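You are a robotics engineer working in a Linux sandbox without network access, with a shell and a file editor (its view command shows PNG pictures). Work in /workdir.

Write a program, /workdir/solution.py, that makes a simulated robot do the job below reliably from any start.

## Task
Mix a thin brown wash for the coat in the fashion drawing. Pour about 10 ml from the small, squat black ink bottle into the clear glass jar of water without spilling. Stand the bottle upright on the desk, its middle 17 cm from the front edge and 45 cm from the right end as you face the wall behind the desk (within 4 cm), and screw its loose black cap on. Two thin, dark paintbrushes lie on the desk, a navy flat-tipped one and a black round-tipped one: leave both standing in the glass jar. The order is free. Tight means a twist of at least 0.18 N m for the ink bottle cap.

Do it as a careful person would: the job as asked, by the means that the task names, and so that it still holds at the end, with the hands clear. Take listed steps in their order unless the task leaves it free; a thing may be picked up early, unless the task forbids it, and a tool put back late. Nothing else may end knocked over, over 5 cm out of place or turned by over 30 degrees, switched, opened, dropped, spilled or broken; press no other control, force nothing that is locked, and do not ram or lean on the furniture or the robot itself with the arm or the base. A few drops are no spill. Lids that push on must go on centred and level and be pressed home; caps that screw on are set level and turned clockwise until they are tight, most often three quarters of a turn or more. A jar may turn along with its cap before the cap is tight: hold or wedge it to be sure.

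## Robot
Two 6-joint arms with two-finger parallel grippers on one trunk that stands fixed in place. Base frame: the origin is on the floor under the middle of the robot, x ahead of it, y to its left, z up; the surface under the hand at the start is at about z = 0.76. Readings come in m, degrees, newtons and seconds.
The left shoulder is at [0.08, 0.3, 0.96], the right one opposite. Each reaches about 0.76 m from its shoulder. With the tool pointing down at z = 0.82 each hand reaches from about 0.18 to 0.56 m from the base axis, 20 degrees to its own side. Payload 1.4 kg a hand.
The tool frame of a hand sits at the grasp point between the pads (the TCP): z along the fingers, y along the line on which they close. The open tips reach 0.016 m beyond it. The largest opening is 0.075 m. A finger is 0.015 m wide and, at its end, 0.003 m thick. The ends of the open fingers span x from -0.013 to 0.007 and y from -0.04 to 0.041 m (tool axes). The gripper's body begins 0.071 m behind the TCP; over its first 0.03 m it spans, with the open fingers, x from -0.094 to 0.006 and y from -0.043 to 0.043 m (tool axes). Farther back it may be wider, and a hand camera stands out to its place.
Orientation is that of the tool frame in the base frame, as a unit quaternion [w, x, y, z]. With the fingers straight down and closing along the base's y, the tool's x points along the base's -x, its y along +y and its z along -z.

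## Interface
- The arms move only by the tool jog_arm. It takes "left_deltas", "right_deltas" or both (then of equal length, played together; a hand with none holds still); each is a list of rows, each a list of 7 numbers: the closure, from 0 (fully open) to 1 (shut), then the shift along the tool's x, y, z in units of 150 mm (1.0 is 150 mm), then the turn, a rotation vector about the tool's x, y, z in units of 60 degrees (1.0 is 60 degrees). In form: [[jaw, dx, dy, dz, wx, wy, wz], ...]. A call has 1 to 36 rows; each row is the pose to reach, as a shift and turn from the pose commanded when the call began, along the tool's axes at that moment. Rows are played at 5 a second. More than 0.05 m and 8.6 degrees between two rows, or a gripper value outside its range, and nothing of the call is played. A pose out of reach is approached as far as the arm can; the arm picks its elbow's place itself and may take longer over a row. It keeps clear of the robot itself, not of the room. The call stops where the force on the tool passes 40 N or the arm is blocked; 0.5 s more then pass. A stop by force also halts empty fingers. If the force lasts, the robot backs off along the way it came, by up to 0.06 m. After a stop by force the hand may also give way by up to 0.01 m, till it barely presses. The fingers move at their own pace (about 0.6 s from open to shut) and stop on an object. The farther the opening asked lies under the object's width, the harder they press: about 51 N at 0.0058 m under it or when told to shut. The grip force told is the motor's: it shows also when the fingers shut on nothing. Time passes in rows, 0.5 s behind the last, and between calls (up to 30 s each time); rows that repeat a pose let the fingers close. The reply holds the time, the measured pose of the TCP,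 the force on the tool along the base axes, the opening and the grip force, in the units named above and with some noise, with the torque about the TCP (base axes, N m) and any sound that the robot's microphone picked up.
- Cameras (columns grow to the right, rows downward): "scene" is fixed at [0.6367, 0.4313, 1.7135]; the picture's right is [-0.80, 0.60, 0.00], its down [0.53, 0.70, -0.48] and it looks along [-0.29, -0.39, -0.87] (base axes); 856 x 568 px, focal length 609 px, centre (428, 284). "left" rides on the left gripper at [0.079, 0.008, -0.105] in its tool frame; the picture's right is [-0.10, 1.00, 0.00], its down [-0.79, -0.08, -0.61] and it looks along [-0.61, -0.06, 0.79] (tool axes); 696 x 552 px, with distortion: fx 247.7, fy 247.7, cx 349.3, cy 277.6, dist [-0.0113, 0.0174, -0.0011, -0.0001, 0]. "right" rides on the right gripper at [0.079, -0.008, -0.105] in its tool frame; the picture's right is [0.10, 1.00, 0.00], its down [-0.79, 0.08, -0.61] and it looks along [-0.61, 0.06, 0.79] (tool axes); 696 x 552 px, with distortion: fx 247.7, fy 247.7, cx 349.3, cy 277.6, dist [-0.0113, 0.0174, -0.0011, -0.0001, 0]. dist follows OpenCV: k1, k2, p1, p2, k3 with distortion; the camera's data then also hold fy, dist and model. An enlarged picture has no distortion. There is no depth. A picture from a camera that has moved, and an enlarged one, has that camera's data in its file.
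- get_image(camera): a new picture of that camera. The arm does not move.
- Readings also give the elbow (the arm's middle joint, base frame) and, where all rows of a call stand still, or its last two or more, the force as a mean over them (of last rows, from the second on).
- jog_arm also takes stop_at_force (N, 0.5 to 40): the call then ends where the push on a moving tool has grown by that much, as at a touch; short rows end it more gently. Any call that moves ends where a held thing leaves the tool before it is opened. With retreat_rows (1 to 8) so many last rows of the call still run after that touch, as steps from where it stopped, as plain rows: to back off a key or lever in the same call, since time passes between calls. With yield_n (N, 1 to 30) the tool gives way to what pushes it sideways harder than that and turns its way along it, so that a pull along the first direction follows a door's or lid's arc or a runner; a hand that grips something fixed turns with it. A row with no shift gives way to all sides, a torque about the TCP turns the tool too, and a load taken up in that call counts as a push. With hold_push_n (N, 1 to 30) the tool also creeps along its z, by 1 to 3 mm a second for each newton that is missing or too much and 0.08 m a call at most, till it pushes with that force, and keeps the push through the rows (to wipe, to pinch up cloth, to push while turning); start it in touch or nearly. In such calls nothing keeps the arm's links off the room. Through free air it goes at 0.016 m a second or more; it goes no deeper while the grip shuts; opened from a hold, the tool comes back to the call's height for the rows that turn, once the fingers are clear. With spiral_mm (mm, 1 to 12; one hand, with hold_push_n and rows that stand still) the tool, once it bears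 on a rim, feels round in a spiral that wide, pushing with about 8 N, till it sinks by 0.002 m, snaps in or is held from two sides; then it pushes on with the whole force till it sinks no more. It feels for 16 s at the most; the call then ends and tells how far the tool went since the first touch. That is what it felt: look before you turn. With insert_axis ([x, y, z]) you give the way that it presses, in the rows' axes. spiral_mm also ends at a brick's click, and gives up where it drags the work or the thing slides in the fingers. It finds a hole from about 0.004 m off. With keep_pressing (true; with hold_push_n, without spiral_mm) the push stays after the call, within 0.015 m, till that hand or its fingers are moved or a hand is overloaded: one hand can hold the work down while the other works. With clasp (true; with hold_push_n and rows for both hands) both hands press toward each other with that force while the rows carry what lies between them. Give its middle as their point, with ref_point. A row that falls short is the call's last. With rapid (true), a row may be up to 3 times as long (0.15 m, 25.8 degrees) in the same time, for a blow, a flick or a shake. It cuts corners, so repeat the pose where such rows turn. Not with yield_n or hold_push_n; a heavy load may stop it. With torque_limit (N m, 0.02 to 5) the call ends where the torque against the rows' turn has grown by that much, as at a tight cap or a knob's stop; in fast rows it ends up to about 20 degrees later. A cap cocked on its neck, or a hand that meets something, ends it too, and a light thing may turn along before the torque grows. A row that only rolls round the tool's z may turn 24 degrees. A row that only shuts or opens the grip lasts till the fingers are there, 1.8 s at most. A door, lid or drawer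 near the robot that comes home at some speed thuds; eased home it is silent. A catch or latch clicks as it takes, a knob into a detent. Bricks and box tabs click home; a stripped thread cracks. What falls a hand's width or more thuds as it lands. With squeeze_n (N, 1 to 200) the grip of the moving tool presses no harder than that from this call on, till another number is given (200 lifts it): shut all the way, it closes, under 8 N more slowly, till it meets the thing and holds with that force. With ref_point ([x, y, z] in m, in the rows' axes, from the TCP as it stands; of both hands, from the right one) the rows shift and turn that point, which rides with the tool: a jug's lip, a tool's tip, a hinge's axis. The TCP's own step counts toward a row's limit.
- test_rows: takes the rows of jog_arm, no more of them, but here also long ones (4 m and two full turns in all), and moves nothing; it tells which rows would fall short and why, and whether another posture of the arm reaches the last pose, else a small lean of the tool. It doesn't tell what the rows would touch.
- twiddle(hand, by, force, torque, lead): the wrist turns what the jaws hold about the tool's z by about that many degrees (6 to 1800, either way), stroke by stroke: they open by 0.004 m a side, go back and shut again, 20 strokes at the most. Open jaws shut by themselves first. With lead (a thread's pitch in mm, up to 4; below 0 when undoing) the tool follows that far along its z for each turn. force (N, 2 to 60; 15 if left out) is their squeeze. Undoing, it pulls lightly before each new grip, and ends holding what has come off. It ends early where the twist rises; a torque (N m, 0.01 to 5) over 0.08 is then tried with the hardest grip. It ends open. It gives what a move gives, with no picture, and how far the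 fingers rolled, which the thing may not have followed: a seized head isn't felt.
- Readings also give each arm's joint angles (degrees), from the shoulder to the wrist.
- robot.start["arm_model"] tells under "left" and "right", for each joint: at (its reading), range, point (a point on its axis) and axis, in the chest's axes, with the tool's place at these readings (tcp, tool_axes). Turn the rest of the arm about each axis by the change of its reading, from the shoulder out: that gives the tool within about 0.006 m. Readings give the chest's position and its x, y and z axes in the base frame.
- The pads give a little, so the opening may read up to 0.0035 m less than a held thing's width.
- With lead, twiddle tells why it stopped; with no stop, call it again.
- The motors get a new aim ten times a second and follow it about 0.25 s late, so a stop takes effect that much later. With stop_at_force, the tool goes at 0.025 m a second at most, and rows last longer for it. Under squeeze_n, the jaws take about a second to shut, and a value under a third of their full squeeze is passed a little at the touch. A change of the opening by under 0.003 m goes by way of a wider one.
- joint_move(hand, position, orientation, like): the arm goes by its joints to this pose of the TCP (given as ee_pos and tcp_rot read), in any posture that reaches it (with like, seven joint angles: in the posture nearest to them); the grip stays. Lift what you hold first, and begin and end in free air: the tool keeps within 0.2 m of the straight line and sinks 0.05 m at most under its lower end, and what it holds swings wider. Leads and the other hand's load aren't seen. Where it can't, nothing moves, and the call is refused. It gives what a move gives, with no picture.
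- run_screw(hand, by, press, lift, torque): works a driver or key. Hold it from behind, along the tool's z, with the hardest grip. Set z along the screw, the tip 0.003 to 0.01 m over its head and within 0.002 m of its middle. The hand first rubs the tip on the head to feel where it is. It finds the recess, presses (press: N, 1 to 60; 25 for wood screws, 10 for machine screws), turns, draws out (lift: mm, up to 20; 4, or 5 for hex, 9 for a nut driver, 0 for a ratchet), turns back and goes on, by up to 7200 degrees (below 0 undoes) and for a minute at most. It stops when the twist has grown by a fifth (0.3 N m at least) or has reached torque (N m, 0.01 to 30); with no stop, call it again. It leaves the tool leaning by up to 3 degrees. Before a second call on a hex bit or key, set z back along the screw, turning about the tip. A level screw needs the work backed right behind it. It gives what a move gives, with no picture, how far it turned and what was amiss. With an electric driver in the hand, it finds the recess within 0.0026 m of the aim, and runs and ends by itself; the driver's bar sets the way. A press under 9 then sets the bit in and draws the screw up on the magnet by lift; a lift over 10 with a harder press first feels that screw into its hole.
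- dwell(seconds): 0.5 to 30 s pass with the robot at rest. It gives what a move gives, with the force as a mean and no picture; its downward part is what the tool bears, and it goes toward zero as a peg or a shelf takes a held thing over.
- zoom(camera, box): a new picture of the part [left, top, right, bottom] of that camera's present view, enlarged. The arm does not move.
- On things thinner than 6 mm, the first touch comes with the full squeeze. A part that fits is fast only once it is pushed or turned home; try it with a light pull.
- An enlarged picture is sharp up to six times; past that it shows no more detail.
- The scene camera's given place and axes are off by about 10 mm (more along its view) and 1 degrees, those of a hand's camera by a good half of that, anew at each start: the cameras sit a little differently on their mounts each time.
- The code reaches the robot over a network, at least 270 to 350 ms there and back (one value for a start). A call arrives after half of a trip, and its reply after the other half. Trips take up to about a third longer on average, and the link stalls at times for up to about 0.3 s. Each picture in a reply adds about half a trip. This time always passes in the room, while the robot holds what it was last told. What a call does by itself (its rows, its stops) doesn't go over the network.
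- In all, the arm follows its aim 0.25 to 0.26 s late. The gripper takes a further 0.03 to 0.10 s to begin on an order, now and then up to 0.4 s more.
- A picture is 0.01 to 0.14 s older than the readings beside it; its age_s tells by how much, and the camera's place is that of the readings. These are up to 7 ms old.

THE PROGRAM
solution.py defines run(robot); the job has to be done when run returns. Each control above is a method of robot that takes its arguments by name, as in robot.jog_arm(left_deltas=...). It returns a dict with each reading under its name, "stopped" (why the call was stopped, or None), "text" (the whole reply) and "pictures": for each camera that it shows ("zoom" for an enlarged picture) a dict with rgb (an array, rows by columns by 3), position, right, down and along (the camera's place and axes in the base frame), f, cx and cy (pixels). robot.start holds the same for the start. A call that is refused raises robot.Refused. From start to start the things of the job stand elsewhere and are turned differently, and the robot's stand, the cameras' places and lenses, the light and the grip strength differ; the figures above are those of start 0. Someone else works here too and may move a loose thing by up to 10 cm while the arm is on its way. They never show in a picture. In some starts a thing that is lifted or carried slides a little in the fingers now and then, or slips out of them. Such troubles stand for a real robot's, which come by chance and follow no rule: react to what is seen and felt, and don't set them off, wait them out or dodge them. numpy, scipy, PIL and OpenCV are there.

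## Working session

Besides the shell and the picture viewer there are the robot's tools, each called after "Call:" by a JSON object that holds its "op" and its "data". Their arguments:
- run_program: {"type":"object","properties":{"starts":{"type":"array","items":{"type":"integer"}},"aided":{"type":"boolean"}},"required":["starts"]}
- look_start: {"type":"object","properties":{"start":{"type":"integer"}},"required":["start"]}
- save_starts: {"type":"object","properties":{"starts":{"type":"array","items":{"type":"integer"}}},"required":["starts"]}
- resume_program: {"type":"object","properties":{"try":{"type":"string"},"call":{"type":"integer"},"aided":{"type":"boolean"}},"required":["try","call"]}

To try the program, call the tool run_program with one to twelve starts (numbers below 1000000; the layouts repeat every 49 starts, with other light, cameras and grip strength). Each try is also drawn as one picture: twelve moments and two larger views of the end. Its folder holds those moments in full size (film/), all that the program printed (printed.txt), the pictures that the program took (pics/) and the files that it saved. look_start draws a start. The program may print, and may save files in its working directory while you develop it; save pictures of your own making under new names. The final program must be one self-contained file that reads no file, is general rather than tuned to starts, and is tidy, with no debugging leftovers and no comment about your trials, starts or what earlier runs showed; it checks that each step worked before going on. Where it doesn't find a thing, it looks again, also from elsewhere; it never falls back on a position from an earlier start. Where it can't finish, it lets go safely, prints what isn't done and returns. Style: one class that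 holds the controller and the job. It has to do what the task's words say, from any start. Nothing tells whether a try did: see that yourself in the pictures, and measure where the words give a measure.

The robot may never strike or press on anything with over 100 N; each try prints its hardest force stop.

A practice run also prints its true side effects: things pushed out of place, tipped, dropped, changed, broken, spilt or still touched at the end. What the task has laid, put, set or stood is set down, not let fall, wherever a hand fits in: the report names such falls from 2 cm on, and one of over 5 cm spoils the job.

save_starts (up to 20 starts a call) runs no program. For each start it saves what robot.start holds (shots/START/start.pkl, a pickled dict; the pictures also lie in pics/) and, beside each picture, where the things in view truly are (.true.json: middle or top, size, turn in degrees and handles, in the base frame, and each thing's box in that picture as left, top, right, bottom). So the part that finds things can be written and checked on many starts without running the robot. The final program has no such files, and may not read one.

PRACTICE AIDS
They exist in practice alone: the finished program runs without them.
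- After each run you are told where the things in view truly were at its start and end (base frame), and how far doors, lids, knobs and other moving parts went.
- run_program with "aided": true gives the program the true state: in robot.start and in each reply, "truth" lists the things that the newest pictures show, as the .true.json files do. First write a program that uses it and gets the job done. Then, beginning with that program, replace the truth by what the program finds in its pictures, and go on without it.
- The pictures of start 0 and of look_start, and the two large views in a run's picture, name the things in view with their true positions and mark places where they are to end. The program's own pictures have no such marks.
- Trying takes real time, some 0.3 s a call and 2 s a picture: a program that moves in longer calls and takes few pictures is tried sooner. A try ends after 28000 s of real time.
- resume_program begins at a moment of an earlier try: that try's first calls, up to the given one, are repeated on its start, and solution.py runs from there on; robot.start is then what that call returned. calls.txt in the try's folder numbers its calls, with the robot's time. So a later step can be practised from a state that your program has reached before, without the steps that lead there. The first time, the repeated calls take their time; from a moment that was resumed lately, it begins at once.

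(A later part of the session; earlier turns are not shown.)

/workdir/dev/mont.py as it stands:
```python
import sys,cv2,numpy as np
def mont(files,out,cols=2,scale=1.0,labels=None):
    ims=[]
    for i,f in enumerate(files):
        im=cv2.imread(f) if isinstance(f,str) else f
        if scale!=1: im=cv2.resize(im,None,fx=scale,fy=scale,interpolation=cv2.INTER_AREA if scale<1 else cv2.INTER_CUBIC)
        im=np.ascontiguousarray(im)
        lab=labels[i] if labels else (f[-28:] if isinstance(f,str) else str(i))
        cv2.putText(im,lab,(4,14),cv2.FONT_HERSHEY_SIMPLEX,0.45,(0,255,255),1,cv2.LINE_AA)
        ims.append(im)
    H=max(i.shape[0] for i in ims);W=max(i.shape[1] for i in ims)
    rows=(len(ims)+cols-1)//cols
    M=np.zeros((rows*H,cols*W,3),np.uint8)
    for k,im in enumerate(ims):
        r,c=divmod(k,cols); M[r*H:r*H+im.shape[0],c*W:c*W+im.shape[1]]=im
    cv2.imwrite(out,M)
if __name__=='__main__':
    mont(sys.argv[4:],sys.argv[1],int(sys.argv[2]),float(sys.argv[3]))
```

```bash
cd /workdir && cat src/50_control.py
```

```text
class InkWash:
    """The controller and the job."""

    def __init__(self, robot):
        self.robot = robot
        self.now = robot.start
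        self.errors = {hand: ERROR_MEAN.copy() for hand in SIDE}
        self.aim = {hand: self.joints(hand) for hand in SIDE}
        self.press = {hand: 0.0 for hand in SIDE}
        self.command = dict(self.aim)                        # the aim and the lead for the press together
        self.adrift = {hand: True for hand in SIDE}          # whether the command is only guessed
        self.slack = {hand: 0.0 for hand in SIDE}
        self.jaw = {hand: OPEN for hand in SIDE}
        self.held = {hand: None for hand in SIDE}            # a thing's name and its pose in the tool frame
        self.random = np.random.default_rng(0)
        self.lenses = robot.start['pictures']
        self.scene = make_view(self.lenses['scene']).T
        self.plan = make_plan((0.1, -0.66), (0.88, 0.66), 0.001)
        self.reference = None
        self.fixes = []                                      # where hand cameras were located against the desk
        self.tips = {}
        self.desk = None
        self.posts = {}                                      # upright obstacles: centre, radius, top
        self.floor = HIGH_FLOOR
        self.where = {}                                      # the poses of the things on the desk
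        self.level = None                                    # the height of the water's surface
        self.water = None                                    # where its middle was last seen
        self.standing = {}                                   # the poses of the brushes in the jar, from its foot
        self.gaps = None                                     # the distance to clutter, on the grid
        self.done = set()
        self.pours = 0
        self.turned = 0                                      # how far the cap has been screwed on
        self.troubled = False

    # ------------------------------------------------------------ where the arms are

    def call(self, name, **arguments):
        reply = getattr(self.robot, name)(**arguments)
        if 'left_ee_pos' in reply:
            self.now = reply
        return reply

    def joints(self, hand):
        """The joint readings, sharpened with the finer reading of the TCP."""
        j, s = self.now[hand + '_joint angles'], SIDE[hand]
        q = np.array([-s * j[0], j[1], j[3], j[4], -s * (j[5] - 90), -s * j[6]])
        p = forward(hand, q + np.r_[np.zeros((1, 6)), 0.01 * np.eye(6)])[:, :3, 3]
        J = (p[1:] - p[0]).T / 0.01
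        return q + J.T @ np.linalg.solve(J @ J.T + 0.003 ** 2 * np.eye(3), self.now[hand + '_ee_pos'] - p[0])

    def opening(self, hand):
        return self.now[hand + '_opening']

    @staticmethod
    def foot(hand, errors):
        return pose(p=errors[15:] / 1000) @ pivot(turned(errors[12:15]), shoulder(hand))

    def true_chain(self, hand, q, errors=None, slack=None):
        errors = self.errors[hand] if errors is None else errors
        slack = self.slack[hand] if slack is None else slack
        q = q + errors[:6] + sag(hand, q) + np.multiply.outer(slack, np.eye(6)[0])
        foot = self.foot(hand, errors)
        return [foot @ frame for frame in chain(hand, q)]

    def tcp(self, hand):
        return self.true_chain(hand, self.joints(hand))[-1]

    def mount(self, hand, errors=None):
        errors = self.errors[hand] if errors is None else errors
        return camera_mount(hand) @ pose(turned(errors[6:9]), errors[9:12] / 1000)

    def camera(self, hand):
        return self.tcp(hand) @ self.mount(hand)

    def solve(self, hand, T):
        """The joint readings at which the TCP truly is at T."""
        q = inverse(hand, inv(self.foot(hand, self.errors[hand])) @ T)
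        return q - self.errors[hand][:6] - sag(hand, q) - self.slack[hand] * np.eye(6)[0]

    # ------------------------------------------------------------ free room

    def load(self, hand, loaded=True):
        """What a hand carries, as balls in the tool frame."""
        if not (loaded and self.held[hand]):
            return np.zeros((0, 4))
        balls = COVERS[self.held[hand].name]
        return np.c_[apply(self.held[hand].T, balls[:, :1] * EZ), balls[:, 1]]

    def balls(self, hand, q, opening=None, loaded=True):
        """Centres and radii of balls that cover a hand's load, the hand and its arm."""
        own = hand_balls(hand, self.opening(hand) if opening is None else opening)
        return cover(self.true_chain(hand, q), np.r_[self.load(hand, loaded), own])

    def room(self, hand, q, opening=None, ignore=(), loaded=True, other=None):
        """The least distance from an arm to anything, for each set of joint angles. The 'other' arm and posts
        may be ignored by name, the 'desk' as far as fingers and load are concerned, and 'fingers' among themselves."""
        q, opening = np.atleast_2d(q), self.opening(hand) if opening is None else opening
        result = np.full(len(q), -1.0)
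        other = self.joints(OTHER[hand]) if other is None else other
        others, other_radii = self.balls(OTHER[hand], other, None, loaded)
        for chunk in np.array_split(np.nonzero(joint_room(q) > 0)[0], 1 + len(q) // 400):
            if not len(chunk):
                continue
            p, radius = self.balls(hand, q[chunk], opening, loaded)
            d = trunk_distance(p)
            near = np.nonzero((d - radius).min(1) < 0.1)[0]
            frames = chain(hand, q[chunk])
            elbow = frames[2][:, None, :3, 3] - shoulder(hand)
            own = slice(-len(ARM_BALLS))
            out = p[:, own] - shoulder(hand)
            share = np.clip((out * elbow).sum(-1) / (elbow * elbow).sum(-1), -0.3, 1)[..., None]
            d[:, own] = np.minimum(d[:, own], np.linalg.norm(out - share * elbow, axis=-1) - 0.065)
            high = ('desk' in ignore) * (len(self.load(hand, loaded)) + len(finger_points(0)))
            d[:, high:] = np.minimum(d[:, high:], p[:, high:, 2] - self.floor)
            if self.desk is not None:
                local = apply(inv(self.desk), p)
                for box in KEEP_OUT:
                    d = np.minimum(d, box_distance(local, *box))
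            for name, post in self.posts.items():
                if name not in ignore:
                    d = np.minimum(d, post_distance(p, *post))
            d = (d - radius).min(-1)
            d[near] = np.minimum(d[near], guard_distance(hand, q[chunk[near]], opening))
            d = np.minimum(d, (inv(frames[0]) @ frames[3])[:, 0, 3] - 0.04)      # the wrist stays ahead of the shoulder
            if 'other' not in ignore:
                sizes = radius[:, None] + other_radii
                sizes[sizes == 0] -= 'fingers' in ignore
                for k in np.nonzero(box_distance(p, others.min(0), others.max(0)).min(-1) < 0.13)[0]:
                    d[k] = min(d[k], (cdist(p[k], others) - sizes).min() - 0.005)
            result[chunk] = d
        return result

    @staticmethod
    def joint_line(a, b):
        return np.linspace(a, b, 2 + int(np.abs(b - a).max() / 1.5))

    def line(self, hand, A, B):
        steps = max(np.linalg.norm(B[:3, 3] - A[:3, 3]) / 0.005, np.linalg.norm(turn_of(B[:3, :3] @ A[:3, :3].T)) / 2)
        return self.solve(hand, between(A, B, 1 + int(steps)))

    def level_line(self, hand, a, b):
        """A straight line between two sets of joint angles, turning about the vertical the way the joints would."""
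        poses = self.true_chain(hand, self.joint_line(a, b))[-1]
        swing = wrap(np.diff(heading_of(poses[:, :3, 1]))).sum()
        middle = pose(rot(EZ, swing / 2) @ poses[0, :3, :3], poses[[0, -1], :3, 3].mean(0))
        return np.r_[self.line(hand, poses[0], middle), self.line(hand, middle, poses[-1])]

    def leeway(self, hand, path):
        """The least room along a path, apart from its ends, near which it may come as close as they are."""
        if joint_room(path).min() <= 0 or np.abs(np.diff(path, axis=0)).max() > 12:
            return -1.0
        room = self.room(hand, path)
        run = np.r_[0, np.cumsum(np.linalg.norm(np.diff(forward(hand, path)[:, :3, 3], axis=0), axis=1))]
        need = np.minimum(room[0] + 0.15 * run, room[-1] + 0.15 * (run[-1] - run)) - 0.002
        return room[room < need].min(initial=1.0)

    def posture_between(self, a, b):
        return a + (b - a) * self.random.uniform(0, 1, 6) + self.random.normal(0, (15, 12, 12, 20, 15, 25))

    def detours(self, hand, begin, goal):
        """Stops on the way through a narrow place, found by growing a tree of free moves from either end."""
        trees = [[[begin]], [[goal]]]
        for _ in range(1500):
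            aim, reached = self.posture_between(begin, goal), []
            for tree in trees:
                stops = min(tree, key=lambda stops: np.abs(stops[-1] - aim).sum())
                line = self.joint_line(stops[-1], aim)
                room = self.room(hand, line)
                count = np.argmin(np.r_[room >= min(room[0], 0.006), False])
                if count > 3:
                    tree.append(stops + [line[count - 1]])
                    if count == len(line):
                        reached.append(tree[-1])
            if len(reached) == 2:
                yield reached[0][1:] + reached[1][-2:0:-1]

    def route(self, hand, goal, level=False):
        """A free path to the goal's joint angles: low with a load, else above the jar's height if it can be.
        A level one turns the load only about the vertical."""
        begin = self.joints(hand)
        A, B = self.true_chain(hand, begin)[-1], self.true_chain(hand, goal)[-1]

        def join(stops):
            return np.concatenate([self.level_line(hand, a, b) if level else self.joint_line(a, b)
                                   for a, b in zip(stops, stops[1:])])

        def raised(T, q, height, inward):
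            to_foot = unit((shoulder(hand) - T[:3, 3]) * (1, 1, 0))
            for more in (0, 0.03, 0.06):
                up = self.solve(hand, shifted(T, max(height - T[2, 3], 0) * EZ + (inward + more) * to_foot))
                if joint_room(up) > 1:
                    return up
            return q

        def options():
            low = self.held[hand] or np.linalg.norm(B[:2, 3] - A[:2, 3]) < 0.08
            for height in DESK + np.array([0, 7, 10, 13, 17, 21, 25] if low else [17, 21, 25, 13, 9, 0]) / 100:
                for inward in (0, 0.04):
                    yield [raised(A, begin, height, inward), raised(B, goal, height, inward)]
            for _ in range(400 if level else 60):
                height, inward = DESK + self.random.uniform(0.03, 0.24, 2), self.random.uniform(0, 0.08, 2)
                first, last = raised(A, begin, height[0], inward[0]), raised(B, goal, height[1], inward[1])
                if level:
                    halfway = self.true_chain(hand, (first + last) / 2)[-1]
                    R = rot(EZ, heading_of(halfway[:3, 1]) - heading_of(A[:3, 1])) @ A[:3, :3]
                    middle = self.solve(hand, pose(R, halfway[:3, 3] + self.random.normal(0, (0.08, 0.08, 0.03))))
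                else:
                    middle = self.posture_between(first, last)
                if joint_room(middle) > 0:
                    yield [first, middle, last]
            if not level:
                yield from self.detours(hand, begin, goal)

        margin, best = 0.012 if self.held[hand] else 0.025, None
        most = np.clip(self.room(hand, [begin, goal]).min() - 0.002, 0, 0.004)
        for k, stops in enumerate(options()):
            path = join([begin, *stops, goal])
            leeway = self.leeway(hand, path)
            if leeway > most:
                most, best = leeway, path
            if best is not None and most >= margin * min(1, 30 / (k + 16)):
                break
        return best

    # ------------------------------------------------------------ moving

    def send(self, hand, aims, jaws=None, press=None, **options):
        """Plays joint angles as rows. The soft joints are led on by what a load, or pressing down, bends them."""
        if self.adrift[hand]:
            self.anchor(hand)
        aims = np.array(aims)
        jaws = np.full(len(aims), self.jaw[hand]) if jaws is None else jaws
        forces = np.linspace(self.press[hand], self.press[hand] if press is None else press, len(aims) + 1)[1:]
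        weight = WEIGHTS.get(self.held[hand].name, 0) if self.held[hand] else 0
        commands = aims + (forces[:, None] - weight) * bending(hand, aims)
        steps = inv(forward(hand, self.command[hand])) @ forward(hand, commands)
        rows = np.c_[1 - np.clip(jaws, 0, OPEN) / OPEN, steps[:, :3, 3] / 0.15, turn_of(steps[:, :3, :3]) / 60]
        before = self.joints(hand)
        reply = self.call('jog_arm', **{hand + '_deltas': rows.tolist()}, **options)
        self.jaw[hand], self.press[hand] = jaws[-1], forces[-1]
        self.aim[hand], self.command[hand] = aims[-1], commands[-1]
        for step in np.diff(np.r_[before[0], aims[2:-4, 0], self.joints(hand)[0]]):
            self.slack[hand] = float(np.clip(self.slack[hand] - step, -SLACK, SLACK))
        self.adrift[hand] = bool(reply['stopped']) or np.abs(self.lead(hand)).max() > 4 + forces[-1] / 3
        if self.adrift[hand]:
            self.aim[hand] = self.joints(hand)
        return reply

    def lead(self, hand):
        """How far the joints' aim is ahead of them."""
        return self.aim[hand] - self.joints(hand)

    def anchor(self, hand):
        """Makes the commanded pose known again, by commanding the present one outright."""
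        q = self.joints(hand)
        T = forward(hand, q)
        x, y, z, w = Rotation.from_matrix(T[:3, :3]).as_quat()
        try:
            self.call('joint_move', hand=hand, position=T[:3, 3].tolist(), orientation=[w, x, y, z])
        except self.robot.Refused:
            pass
        self.aim[hand], self.command[hand], self.press[hand], self.adrift[hand] = q, q, 0.0, False

    def follow(self, hand, path, speed=1.0, **options):
        """Runs along a path of joint angles, easing in and out and leading each joint by its friction."""
        if self.adrift[hand]:
            self.anchor(hand)
        T = forward(hand, path)
        run = np.maximum(np.linalg.norm(np.diff(T[:, :3, 3], axis=0), axis=1) / 0.032,
                         np.linalg.norm(turn_of(T[1:, :3, :3] @ inv(T[:-1])[:, :3, :3]), axis=1) / 6.5)
        run = np.r_[0, np.cumsum(np.maximum(run, np.abs(np.diff(path, axis=0)).max(1) / 8) + 1e-6)] / speed
        count = int(np.ceil(run[-1])) + 2
        pace = np.minimum(np.minimum(np.arange(1, count + 1), np.arange(count, 0, -1)) / 2.0, 1)
        marks = np.cumsum(pace) / pace.sum() * run[-1]
        stops = np.stack([np.interp(marks, run, path[:, j]) for j in range(6)], -1)
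        lead, last, aims = self.lead(hand), path[0].copy(), []
        for q in stops:
            moved = np.abs(q - last) > 0.08
            way = np.sign(q - last)
            kept = np.clip(lead * way, 0.5 * FRICTION, 1.3 * FRICTION)
            lead = np.where(moved, way * np.where(lead * way > 0, kept, 0.75 * FRICTION), lead)
            last = np.where(moved, q, last)
            aims.append(np.clip(q + lead, LIMITS[:, 0] - 3, LIMITS[:, 1]))
        for part in np.array_split(np.array(aims), 1 + (len(aims) - 1) // 36):
            reply = self.send(hand, part, **options)
            if self.adrift[hand]:
                return reply['stopped'] or 'it fell short'
        return None

    def settle(self, hand, T, tolerance=0.0008, point=np.zeros(3)):
        """Creeps against the joints' friction till a point of the tool is where the pose T has it."""
        for _ in range(7):
            q = self.joints(hand)
            true = self.true_chain(hand, q + np.r_[np.zeros((1, 6)), 0.01 * np.eye(6)])[-1]
            miss = apply(T, point) - apply(true[0], point)
            twist = turn_of(T[:3, :3] @ true[0, :3, :3].T)
            if np.linalg.norm(miss) < tolerance and np.linalg.norm(twist) < 1000 * tolerance:
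                break
            J = np.c_[(apply(true[1:], point) - apply(true[0], point)) * 1000,
                      turn_of(true[1:, :3, :3] @ true[0, :3, :3].T) * 0.7].T / 0.01
            lead = self.lead(hand)
            cost = np.full(6, 0.3)
            for _ in range(3):
                step = np.linalg.solve(J.T @ J + np.diag(cost), J.T @ np.r_[miss * 1000, twist * 0.7])
                cost = np.where(step * lead < 0, np.maximum(cost, 2.5), cost)
            way = np.sign(step)
            lead = np.where(np.abs(step) > 0.04, way * np.maximum(lead * way + 0.03, 0.7 * FRICTION) + step, lead)
            lead = np.clip(lead, -1.5 - 2 * FRICTION, 1.5 + 2 * FRICTION)
            if self.send(hand, [np.clip(q + lead, LIMITS[:, 0] - 3, LIMITS[:, 1])])['stopped']:
                break
        return np.linalg.norm(apply(T, point) - apply(self.tcp(hand), point))

    def travel(self, hand, goal, level=False, speed=1.0):
        """Goes through free room to joint angles or to a pose."""
        goal = self.solve(hand, goal) if np.ndim(goal) == 2 else goal
        path = self.route(hand, goal, level) if joint_room(goal) > 0 else None
        if path is None:
            raise RuntimeError(f'the {hand} hand finds no free way')
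        stopped = self.follow(hand, path, speed)
        if stopped:
            raise RuntimeError(f'the {hand} hand was stopped: {stopped}')

    def slide(self, hand, T, speed=0.4, tolerance=None, point=np.zeros(3), **options):
        """Goes straight to a pose nearby; tells why it was stopped, if it was."""
        path = self.line(hand, self.tcp(hand), T)
        if np.isnan(path).any():
            goal = self.solve(hand, T)
            if np.isnan(goal).any():
                raise RuntimeError(f'the {hand} hand cannot reach that far')
            path = self.joint_line(self.joints(hand), goal)
        stopped = self.follow(hand, np.clip(path, LIMITS[:, 0] - 3, LIMITS[:, 1]), speed, **options)
        if tolerance and not stopped:
            self.settle(hand, T, tolerance, point)
        return stopped

    def grip(self, hand, opening, force=200, rows=3):
        """Opens or shuts the fingers where they are; gives the opening reached."""
        self.send(hand, [self.aim[hand]] * rows, np.full(rows, opening), squeeze_n=force)
        return self.opening(hand)
```

```bash
cd /workdir && P=runs/037_start1043/pics; python3 dev/mont.py view/a.png 4 0.6 $P/434_left.png $P/435_zoom.png $P/447_zoom.png $P/450_right.png $P/451_zoom.png $P/455_right.png $P/456_zoom.png $P/458_zoom.png $P/462_zoom.png $P/469_right.png $P/472_right.png $P/474_zoom.png; python3 dev/mont.py view/b.png 3 0.7 runs/037_start1065/pics/342_right.png runs/037_start1065/pics/343_zoom.png runs/037_start1065/pics/420_zoom.png runs/037_start1069/pics/399_left.png runs/037_start1069/pics/400_zoom.png runs/037_start1069/pics/473_zoom.png runs/037_start1037/pics/417_left.png runs/037_start1037/pics/418_zoom.png runs/037_start1037/pics/488_zoom.png
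```

```text
(no output)
```

View /workdir/view/a.png

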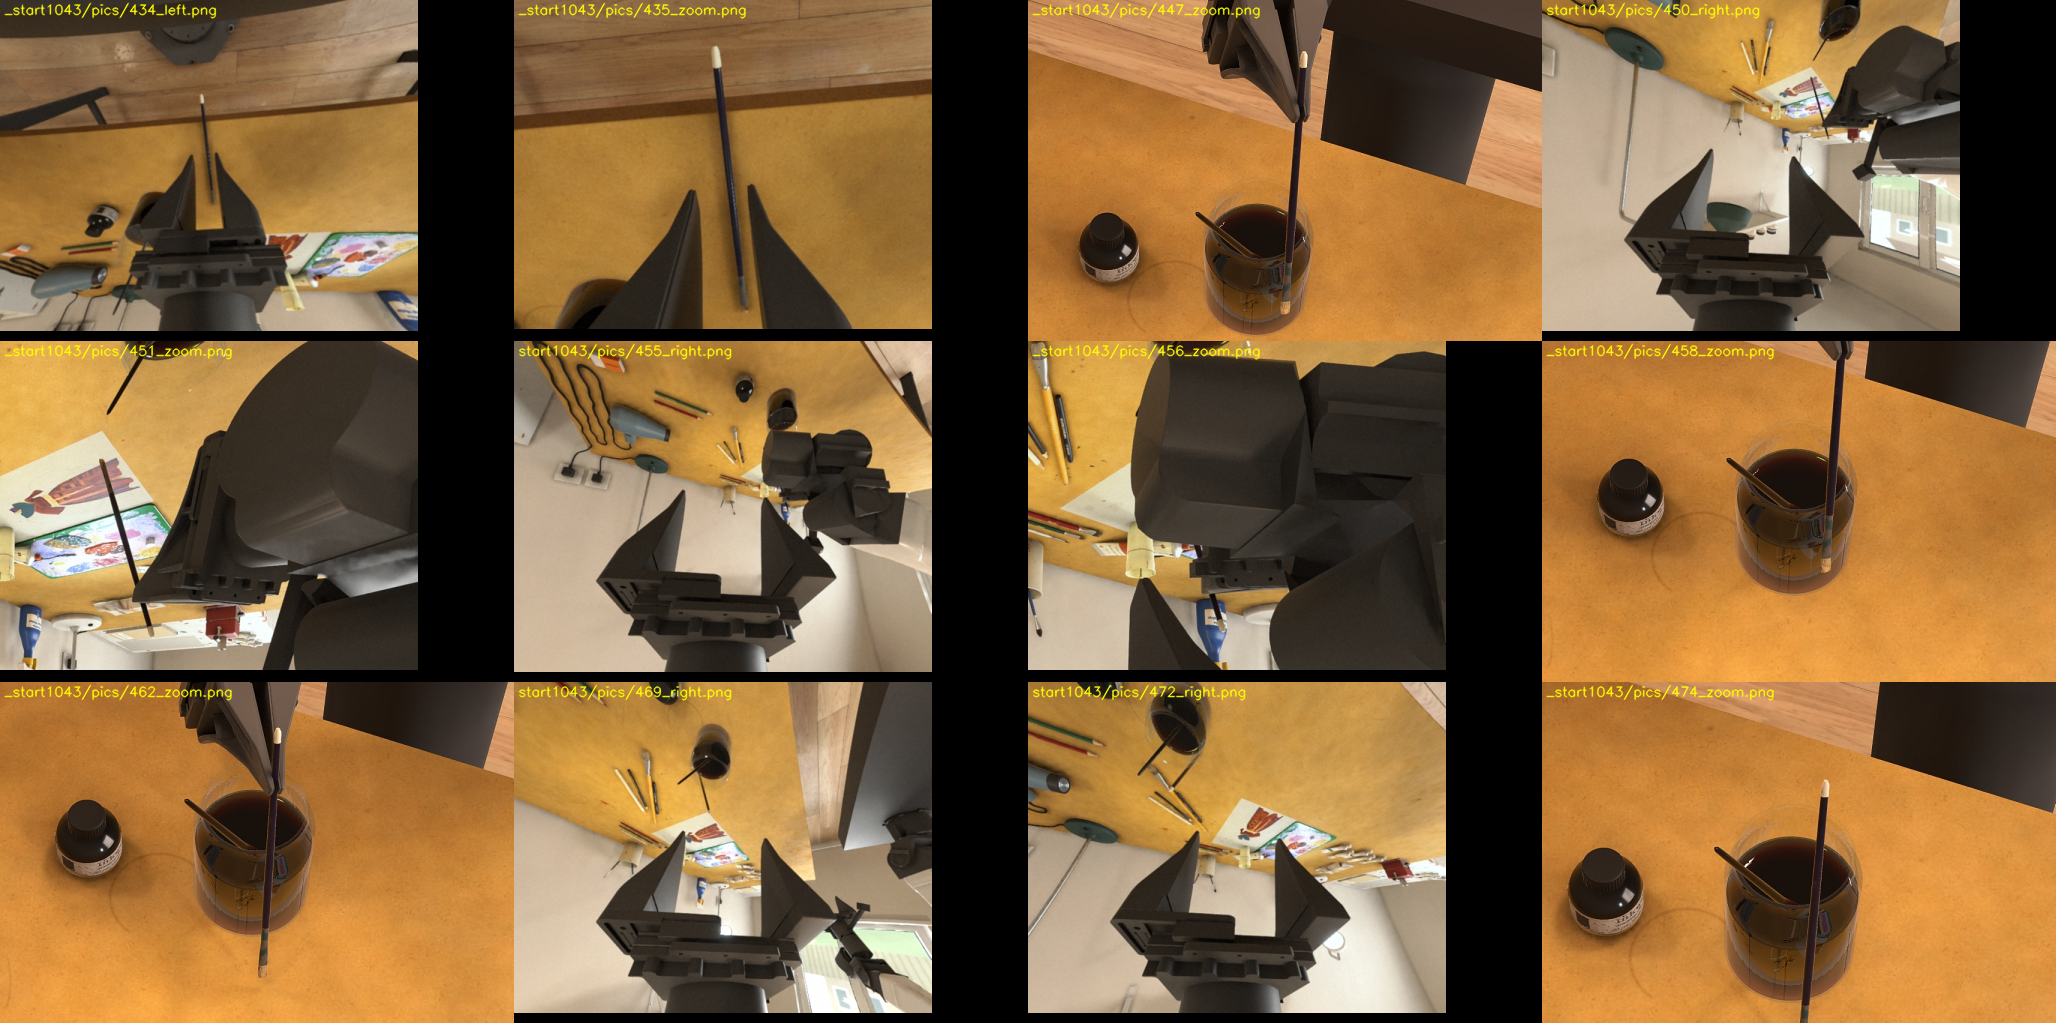

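View /workdir/view/b.png

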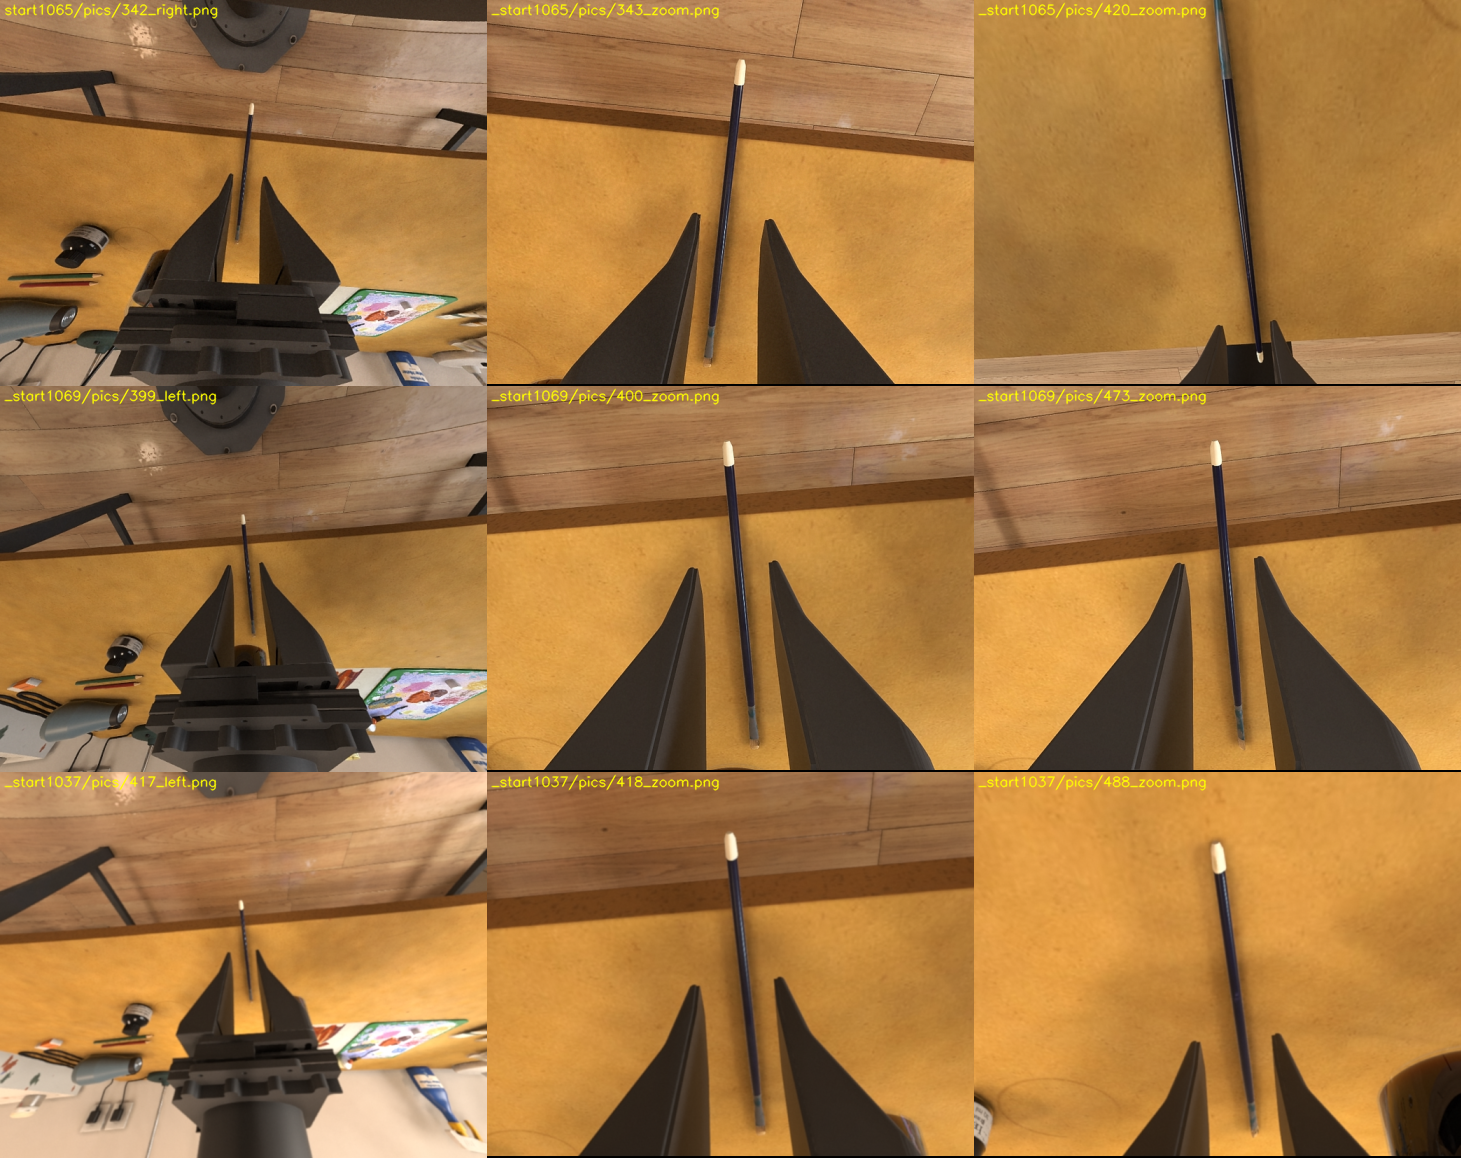

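```bash
cd /workdir && sed -n '/def hand_over/,/tightening the cap/p' src/80_job.py; for s in 1040 1043 1071 1065 1032; do echo == $s; grep -vE "^  |Traceback|DUMP" runs/037_start$s/printed.txt | sed -n '/> start_cap/,/> tighten_cap/p' | tail -22 | cut -c1-230; done
```

```text
    def hand_over(self, hand):
        """Passes the cap to the other hand, which takes it from its closed top."""
        other, held = OTHER[hand], self.held[hand]
        give, take = self.meeting(hand)
        self.travel(hand, give)
        self.measure_held(hand)
        self.jaw[other] = CAP_WIDTH + 0.02
        self.travel(other, backed(self.tcp(hand) @ held.T @ take, 0.05))
        self.measure_held(hand)
        T = self.tcp(hand) @ held.T
        self.shift(other, backed(T @ take, 0.025), tolerance=0.0015)
        self.shift(other, T @ take, 0.25, tolerance=0.0008)
        self.hold(other, 'cap', T, cap_at(on_desk((0, 0), CAP_HEIGHT)))
        self.let_go(hand)
        self.shift(hand, backed(self.tcp(hand), 0.05))
        self.check_hold(other)
        self.park(hand)

    def turn_cap_over(self, hand):
        """Gets a cap that lies open side up into a hand, by way of the other; tells whether they could reach it."""
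        for _ in range(3):
            score, grasp = self.best_grasp(OTHER[hand], 'cap', self.grasps('cap', np.arange(0, 48, 2.5)))
            if score > 0:
                self.pick(OTHER[hand], 'cap', grasp)
                self.hand_over(OTHER[hand])
                return True
            if not self.drag_cap(OTHER[hand]):
                break
        return False

    def fetch_cap(self, hand):
        """Gets the cap into a hand, open side away from it."""
        self.place('cap')
        if self.where['cap'][2, 2] > 0:
            if self.turn_cap_over(hand):
                return
            if not self.turn_cap_over(OTHER[hand]):
                raise RuntimeError('the cap is out of reach')
            self.put(OTHER[hand], *self.working_spots(hand, 'cap'))
        for _ in range(3):
            score, grasp = self.best_grasp(hand, 'cap', self.grasps('cap', [0]))
            if score > 0:
                return self.pick(hand, 'cap', grasp)
            self.carry('cap', *self.working_spots(hand, 'cap'))
        raise RuntimeError('the cap cannot be grasped')

    # ------------------------------------------------------------ screwing the cap on

    def capping_spots(self):
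        """Spots near the goal where the cap can be screwed on, if possible also tightened, and how good they are."""
        near = nearer_hand(apply(self.desk, GOAL))
        for hand in (near, OTHER[near]):
            spots, bonus = self.working_spots(hand, 'bottle')
            if len(spots):
                return self.bracing_spots(spots, bonus)
        raise RuntimeError('there is no free place for the bottle')

    def capping_plan(self):
        """The hand that turns the cap, its heading at the start of a stroke, and the stroke's angle."""
        for _ in range(3):
            spot = on_desk(self.place('bottle'))
            plans = [(hand, *(values[0] for values in self.sweeps(hand, spot[None]))) for hand in SIDE]
            plans = [plan for plan in plans if plan[2] >= 90]
            if plans:
                return max(plans, key=lambda plan: plan[0] == nearer_hand(apply(self.desk, GOAL)))
            self.carry('bottle', *self.capping_spots())
        raise RuntimeError('no hand can turn the cap')

    def over_neck(self, hand, heading, height):
        """The tool pose that holds the cap level over the bottle, with its top at a height."""
        return cap_at(on_desk(self.place('bottle'), height), heading) @ inv(self.held[hand].T)

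    def lay_cap_on(self, hand, heading):
        """Lays the cap on the bottle's neck; tells whether it has gone over it."""
        self.travel(hand, self.over_neck(hand, heading, 0.12))
        if not self.measure_held(hand):
            raise RuntimeError('the cap does not sit well in the hand')
        self.look(hand)
        self.recheck(hand, 'bottle')
        self.shift(hand, self.over_neck(hand, heading, 0.085), 0.6)
        self.recheck(hand, 'bottle')
        rim = apply(self.held[hand].T, CAP_HEIGHT * EZ)
        self.shift(hand, self.over_neck(hand, heading, 0.065), tolerance=0.0006, point=rim)
        self.shift(hand, self.over_neck(hand, heading, 0.053), 0.15)
        self.bear_down(hand, 6)
        self.bear_down(hand, 10)
        if (self.tcp(hand) @ self.held[hand].T)[2, 3] > DESK + 0.0565:
            self.bear_down(hand, 0)
            self.shift(hand, self.over_neck(hand, heading, 0.1), 0.3)
            return False
        return True

    def turn_cap(self, hand, heading, sweep):
        """Turns the cap clockwise, pressing on it so that the desk holds the bottle, and lets go of it.
        Where a jolt stops the arm, it goes on from there."""
        held, angle = self.held[hand], 0
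        try:
            for _ in range(4):
                self.bear_down(hand, 14)
                top = (self.tcp(hand) @ held.T)[:3, 3]
                poses = cap_at(top, heading - np.linspace(angle, sweep, 60)) @ inv(held.T)
                stopped = self.follow(hand, self.solve(hand, poses))
                angle = wrap(heading - sweep / 2 - heading_of(-(self.tcp(hand) @ held.T)[:3, 0])) + sweep / 2
                if not stopped or angle > sweep - 10:
                    return
            raise RuntimeError('the cap cannot be turned')
        finally:
            self.turned += angle
            self.bear_down(hand, 0)
            self.note('bottle', pose(p=on_desk((self.tcp(hand) @ held.T)[:3, 3])))
            self.let_go(hand)
            self.slide(hand, hover(self.tcp(hand)))

    def start_cap(self):
        """Sets the cap on the bottle and gives it its first turn."""
        hand, heading, sweep = self.capping_plan()
        self.fetch_cap(hand)
        if not any(self.lay_cap_on(hand, heading) for _ in range(3)):
            raise RuntimeError('the cap does not go over the neck')
        self.done.add('cap on')
        self.turn_cap(hand, heading, sweep)

    def run_cap_down(self):
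        """Turns the cap to the end of its thread, where the bottle begins to turn along."""
        while self.turned < THREAD:
            hand, heading, sweep = self.capping_plan()
            self.park(OTHER[hand])
            grasp = cap_at(on_desk(self.place('bottle'), CAPPED_HEIGHT - BITE + TIP), heading)
            self.close_in(hand, 'bottle', grasp, CAP_WIDTH + CLEARANCE)
            self.hold(hand, 'cap', cap_at(self.place('bottle') + CAPPED_HEIGHT * EZ))
            self.turn_cap(hand, heading, min(sweep, THREAD + 15 - self.turned))
        self.recheck(hand, 'bottle')
        self.done.add('cap screwed down')

    # ------------------------------------------------------------ tightening the cap
== 1040
[145 322s] close right cap held sup 1.00 [-0.9  0.1  5. ] [-0.  0.  0.] at [ 0.396 -0.155  0.873] tilt 0.4 
[147 322s] close right bottle  sup 0.82 [ 0.7 -1.1 -1.1] [-0.  0. -0.] at [ 0.397 -0.153  0.76 ] tilt 0.0 
[149 326s] close right bottle  sup 0.59 [ 0.1  0.5 -0.7] [-0.  0. -0.] at [ 0.397 -0.153  0.759] tilt 0.0 
[154 333s] press 6 [0.9, 0.8, 10.1] M [0.06, 0.17, 0.0] z 54.4
[155 335s] press 10 [2.3, 1.7, 11.9] M [0.05, 0.14, 0.01] z 53.9
[155 335s] > turn_cap right
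[156 336s] press 14 [2.7, 1.2, 15.5] M [0.07, 0.23, 0.02] z 53.1
[157 339s] STOPPED stopped in row 10 (right hand): the force on the tool passed its limit at 40 N (the readings are from after the stop); the commanded pose is now the measured one
[159 341s] press 14 [1.8, 1.6, 12.0] M [0.05, 0.15, 0.0] z 46.3
[161 350s] press 0 [-0.4, -0.9, -0.1] M [0.07, 0.0, 0.01] z 47.7
[161 350s] > let_go right
[163 354s] > run_cap_down
[167 362s] close right bottle  sup 0.84 [ 0.9 -0.4  0.2] [-0. -0.  0.] at [ 0.393 -0.155  0.76 ] tilt 0.0 
[172 369s] close right bottle  sup 0.68 [ 0.2  0.8 -0.1] [ 0. -0. -0.] at [ 0.393 -0.155  0.76 ] tilt 0.0 
[179 379s] shut right 0.0259 40.6 tip z 39.0
[179 379s] hold right cap 0.0259 40.6 lean 0 F [0.5, 0.5, 1.0]
[179 379s] > turn_cap right
[180 381s] press 14 [-0.4, 1.4, 14.4] M [-0.03, 0.04, 0.02] z 47.5
[182 390s] press 0 [-0.7, -0.7, -0.6] M [0.08, -0.06, 0.05] z 48.7
[182 390s] > let_go right
[185 394s] close right bottle  sup 0.90 [-0.6  0.6 -0.4] [-0. -0. -0.] at [ 0.386 -0.154  0.76 ] tilt 0.0 
[185 394s] > tighten_cap
== 1043
[159 365s] close right cap held sup 1.00 [-3.5  0.2  2.2] [-0.  0.  0.] at [ 0.36  -0.201  0.877] tilt 0.5 
[161 365s] close right bottle  sup 0.76 [ 0.6 -1.3  0.2] [ 0.  0. -0.] at [ 0.364 -0.204  0.76 ] tilt 0.0 
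[163 369s] close right bottle  sup 0.49 [ 0.   0.5 -0.2] [-0. -0. -0.] at [ 0.364 -0.204  0.759] tilt 0.0 
[170 379s] press 6 [2.3, 1.0, 11.1] M [0.19, 0.16, 0.02] z 56.0
[171 380s] press 10 [-2.8, -0.4, 13.7] M [0.12, 0.11, -0.01] z 55.7
[171 380s] > turn_cap right
[172 382s] press 14 [-1.1, -0.8, 16.9] M [0.14, 0.06, -0.01] z 55.1
[173 385s] STOPPED stopped in row 10 (right hand): the force on the tool passed its limit at 40 N (the readings are from after the stop); the commanded pose is now the measured one
[175 387s] press 14 [-2.8, -1.2, 12.6] M [-0.01, -0.04, -0.04] z 48.0
[177 396s] press 0 [-4.5, -2.0, 0.1] M [0.02, -0.05, 0.0] z 48.2
[177 396s] > let_go right
[179 400s] > run_cap_down
[182 408s] close right bottle  sup 0.82 [0.2 0.2 0.2] [-0. -0.  0.] at [ 0.36  -0.205  0.76 ] tilt 0.0 
[184 412s] close right bottle  sup 0.69 [ 0.1 -0.1  1. ] [-0. -0. -0.] at [ 0.36  -0.205  0.761] tilt 0.0 
[189 420s] shut right 0.0255 41.4 tip z 41.0
[189 420s] hold right cap 0.0255 41.4 lean 0 F [1.7, 1.9, 0.0]
[189 420s] > turn_cap right
[190 422s] press 14 [1.9, 0.9, 10.9] M [-0.06, -0.08, 0.0] z 49.9
[192 432s] press 0 [-1.8, 0.2, 1.3] M [0.03, -0.1, -0.03] z 49.4
[192 432s] > let_go right
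[195 436s] close right bottle  sup 0.90 [-0.1  0.6 -1. ] [-0. -0. -0.] at [ 0.356 -0.201  0.759] tilt 0.0 
[195 436s] > tighten_cap
== 1071
[142 340s] close right cap held sup 0.90 [1.6 0.1 5.6] [-0.  0.  0.] at [ 0.387 -0.152  0.873] tilt 0.1 
[144 340s] close right bottle  sup 0.75 [ 1.  -0.4 -0.7] [-0.  0. -0.] at [ 0.386 -0.149  0.761] tilt 0.0 
[146 344s] close right bottle  sup 0.57 [-0.4 -0.  -0.5] [-0. -0. -0.] at [ 0.386 -0.149  0.76 ] tilt 0.0 
[156 357s] press 6 [0.0, 0.1, 10.7] M [0.0, 0.17, 0.01] z 56.3
[157 359s] press 10 [-1.9, 0.2, 13.3] M [0.07, 0.17, -0.01] z 55.8
[157 359s] > turn_cap right
[158 360s] press 14 [0.7, 1.7, 17.7] M [0.01, 0.21, 0.0] z 55.3
[159 362s] STOPPED stopped in row 6 (right hand): the force on the tool passed its limit at 40 N (the readings are from after the stop); the commanded pose is now the measured one
[161 365s] press 14 [-2.8, -0.2, 12.7] M [0.01, -0.07, -0.03] z 48.2
[163 374s] press 0 [-2.3, -0.9, -0.1] M [0.07, -0.04, -0.03] z 48.3
[163 374s] > let_go right
[165 378s] > run_cap_down
[168 386s] close right bottle  sup 0.81 [0.4 0.4 0.6] [-0. -0. -0.] at [ 0.383 -0.151  0.761] tilt 0.0 
[174 395s] close right bottle  sup 0.67 [ 0.2 -0.4  1.3] [-0. -0. -0.] at [ 0.383 -0.151  0.762] tilt 0.0 
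[183 407s] shut right 0.0258 39.7 tip z 42.1
[183 407s] hold right cap 0.0258 39.7 lean 0 F [2.8, -0.2, 0.5]
[183 407s] > turn_cap right
[184 409s] press 14 [2.2, -0.8, 10.0] M [0.03, -0.07, 0.06] z 50.2
[186 419s] press 0 [-2.3, -0.5, -0.3] M [0.03, -0.01, -0.02] z 50.1
[186 419s] > let_go right
[189 423s] close right bottle  sup 0.90 [ 0.4 -1.1 -0.8] [-0.  0. -0.] at [ 0.377 -0.148  0.759] tilt 0.0 
[189 423s] > tighten_cap
== 1065
[136 318s] > let_go left
[139 327s] > lay_cap_on right
[141 334s] close right cap held sup 1.00 [-1.4  0.2  3.5] [-0.  0.  0.] at [ 0.399 -0.234  0.876] tilt 0.1 
[143 334s] close right bottle  sup 0.81 [-0.2  0.2  0.3] [ 0. -0.  0.] at [ 0.4   -0.236  0.76 ] tilt 0.0 
[145 338s] close right bottle  sup 0.57 [-0.1 -0.3 -0.1] [-0.  0. -0.] at [ 0.401 -0.236  0.76 ] tilt 0.0 
[154 349s] press 6 [0.6, 1.5, 8.7] M [0.12, 0.14, 0.01] z 56.3
[155 351s] press 10 [-0.3, -0.1, 14.0] M [0.15, 0.12, 0.0] z 56.0
[155 351s] > turn_cap right
[156 353s] press 14 [0.8, 0.5, 17.8] M [0.14, 0.14, 0.05] z 55.7
[158 363s] press 0 [-0.4, 0.1, 0.8] M [0.02, -0.02, -0.01] z 48.8
[158 363s] > let_go right
[160 367s] > run_cap_down
[163 375s] close right bottle  sup 0.76 [0.2 0.7 1.1] [-0. -0. -0.] at [ 0.398 -0.233  0.761] tilt 0.0 
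[165 378s] close right bottle  sup 0.65 [ 0.  -1.2  1. ] [-0. -0. -0.] at [ 0.398 -0.234  0.762] tilt 0.0 
[172 388s] shut right 0.0256 43.9 tip z 41.9
[172 388s] hold right cap 0.0256 43.9 lean 0 F [2.1, 0.8, 0.4]
[172 388s] > turn_cap right
[173 390s] press 14 [0.8, 0.1, 10.9] M [0.07, -0.08, 0.04] z 50.5
[175 400s] press 0 [-3.4, 0.3, 0.7] M [0.03, -0.05, -0.01] z 50.2
[175 400s] > let_go right
[178 404s] close right bottle  sup 0.88 [ 0.6 -1.6 -0.3] [-0.  0. -0.] at [ 0.396 -0.232  0.76 ] tilt 0.0 
[178 404s] > tighten_cap
== 1032
[148 322s] > let_go left
[151 332s] > lay_cap_on right
[153 340s] close right cap held sup 1.00 [-0.4  0.1  5. ] [-0.  0.  0.] at [ 0.404 -0.098  0.878] tilt 0.3 
[155 340s] close right bottle  sup 0.88 [ 0.9 -1.  -0.6] [-0. -0. -0.] at [ 0.407 -0.1    0.76 ] tilt 0.0 
[157 344s] close right bottle  sup 0.60 [ 0.3  0.5 -0.2] [-0. -0. -0.] at [ 0.407 -0.099  0.76 ] tilt 0.0 
[164 354s] press 6 [0.8, 1.2, 5.6] M [0.0, -0.07, 0.0] z 50.0
[165 356s] press 10 [-3.7, -1.6, 10.8] M [0.05, -0.11, -0.03] z 49.4
[165 356s] > turn_cap right
[166 358s] press 14 [-1.2, 1.5, 13.9] M [0.08, -0.12, -0.01] z 49.2
[168 367s] press 0 [-2.0, -0.2, 1.2] M [0.03, -0.05, 0.0] z 48.4
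[168 367s] > let_go right
[170 372s] > run_cap_down
[173 380s] close right bottle  sup 0.90 [0.6 0.3 0.7] [-0. -0. -0.] at [ 0.405 -0.101  0.761] tilt 0.0 
[180 389s] close right bottle  sup 0.70 [-0.3 -0.3  1.1] [-0. -0.  0.] at [ 0.405 -0.101  0.762] tilt 0.0 
[187 399s] shut right 0.0258 41.6 tip z 40.8
[187 399s] hold right cap 0.0258 41.6 lean 0 F [2.9, 2.2, -0.1]
[187 399s] > turn_cap right
[188 401s] press 14 [2.7, 1.5, 10.6] M [-0.08, 0.04, 0.05] z 50.4
[190 411s] press 0 [2.4, 0.9, 0.1] M [0.05, 0.01, -0.02] z 50.3
[190 411s] > let_go right
[193 415s] close right bottle  sup 0.93 [-0.1  1.7 -0.5] [-0. -0. -0.] at [ 0.405 -0.095  0.759] tilt 0.0 
[193 415s] > tighten_cap
```

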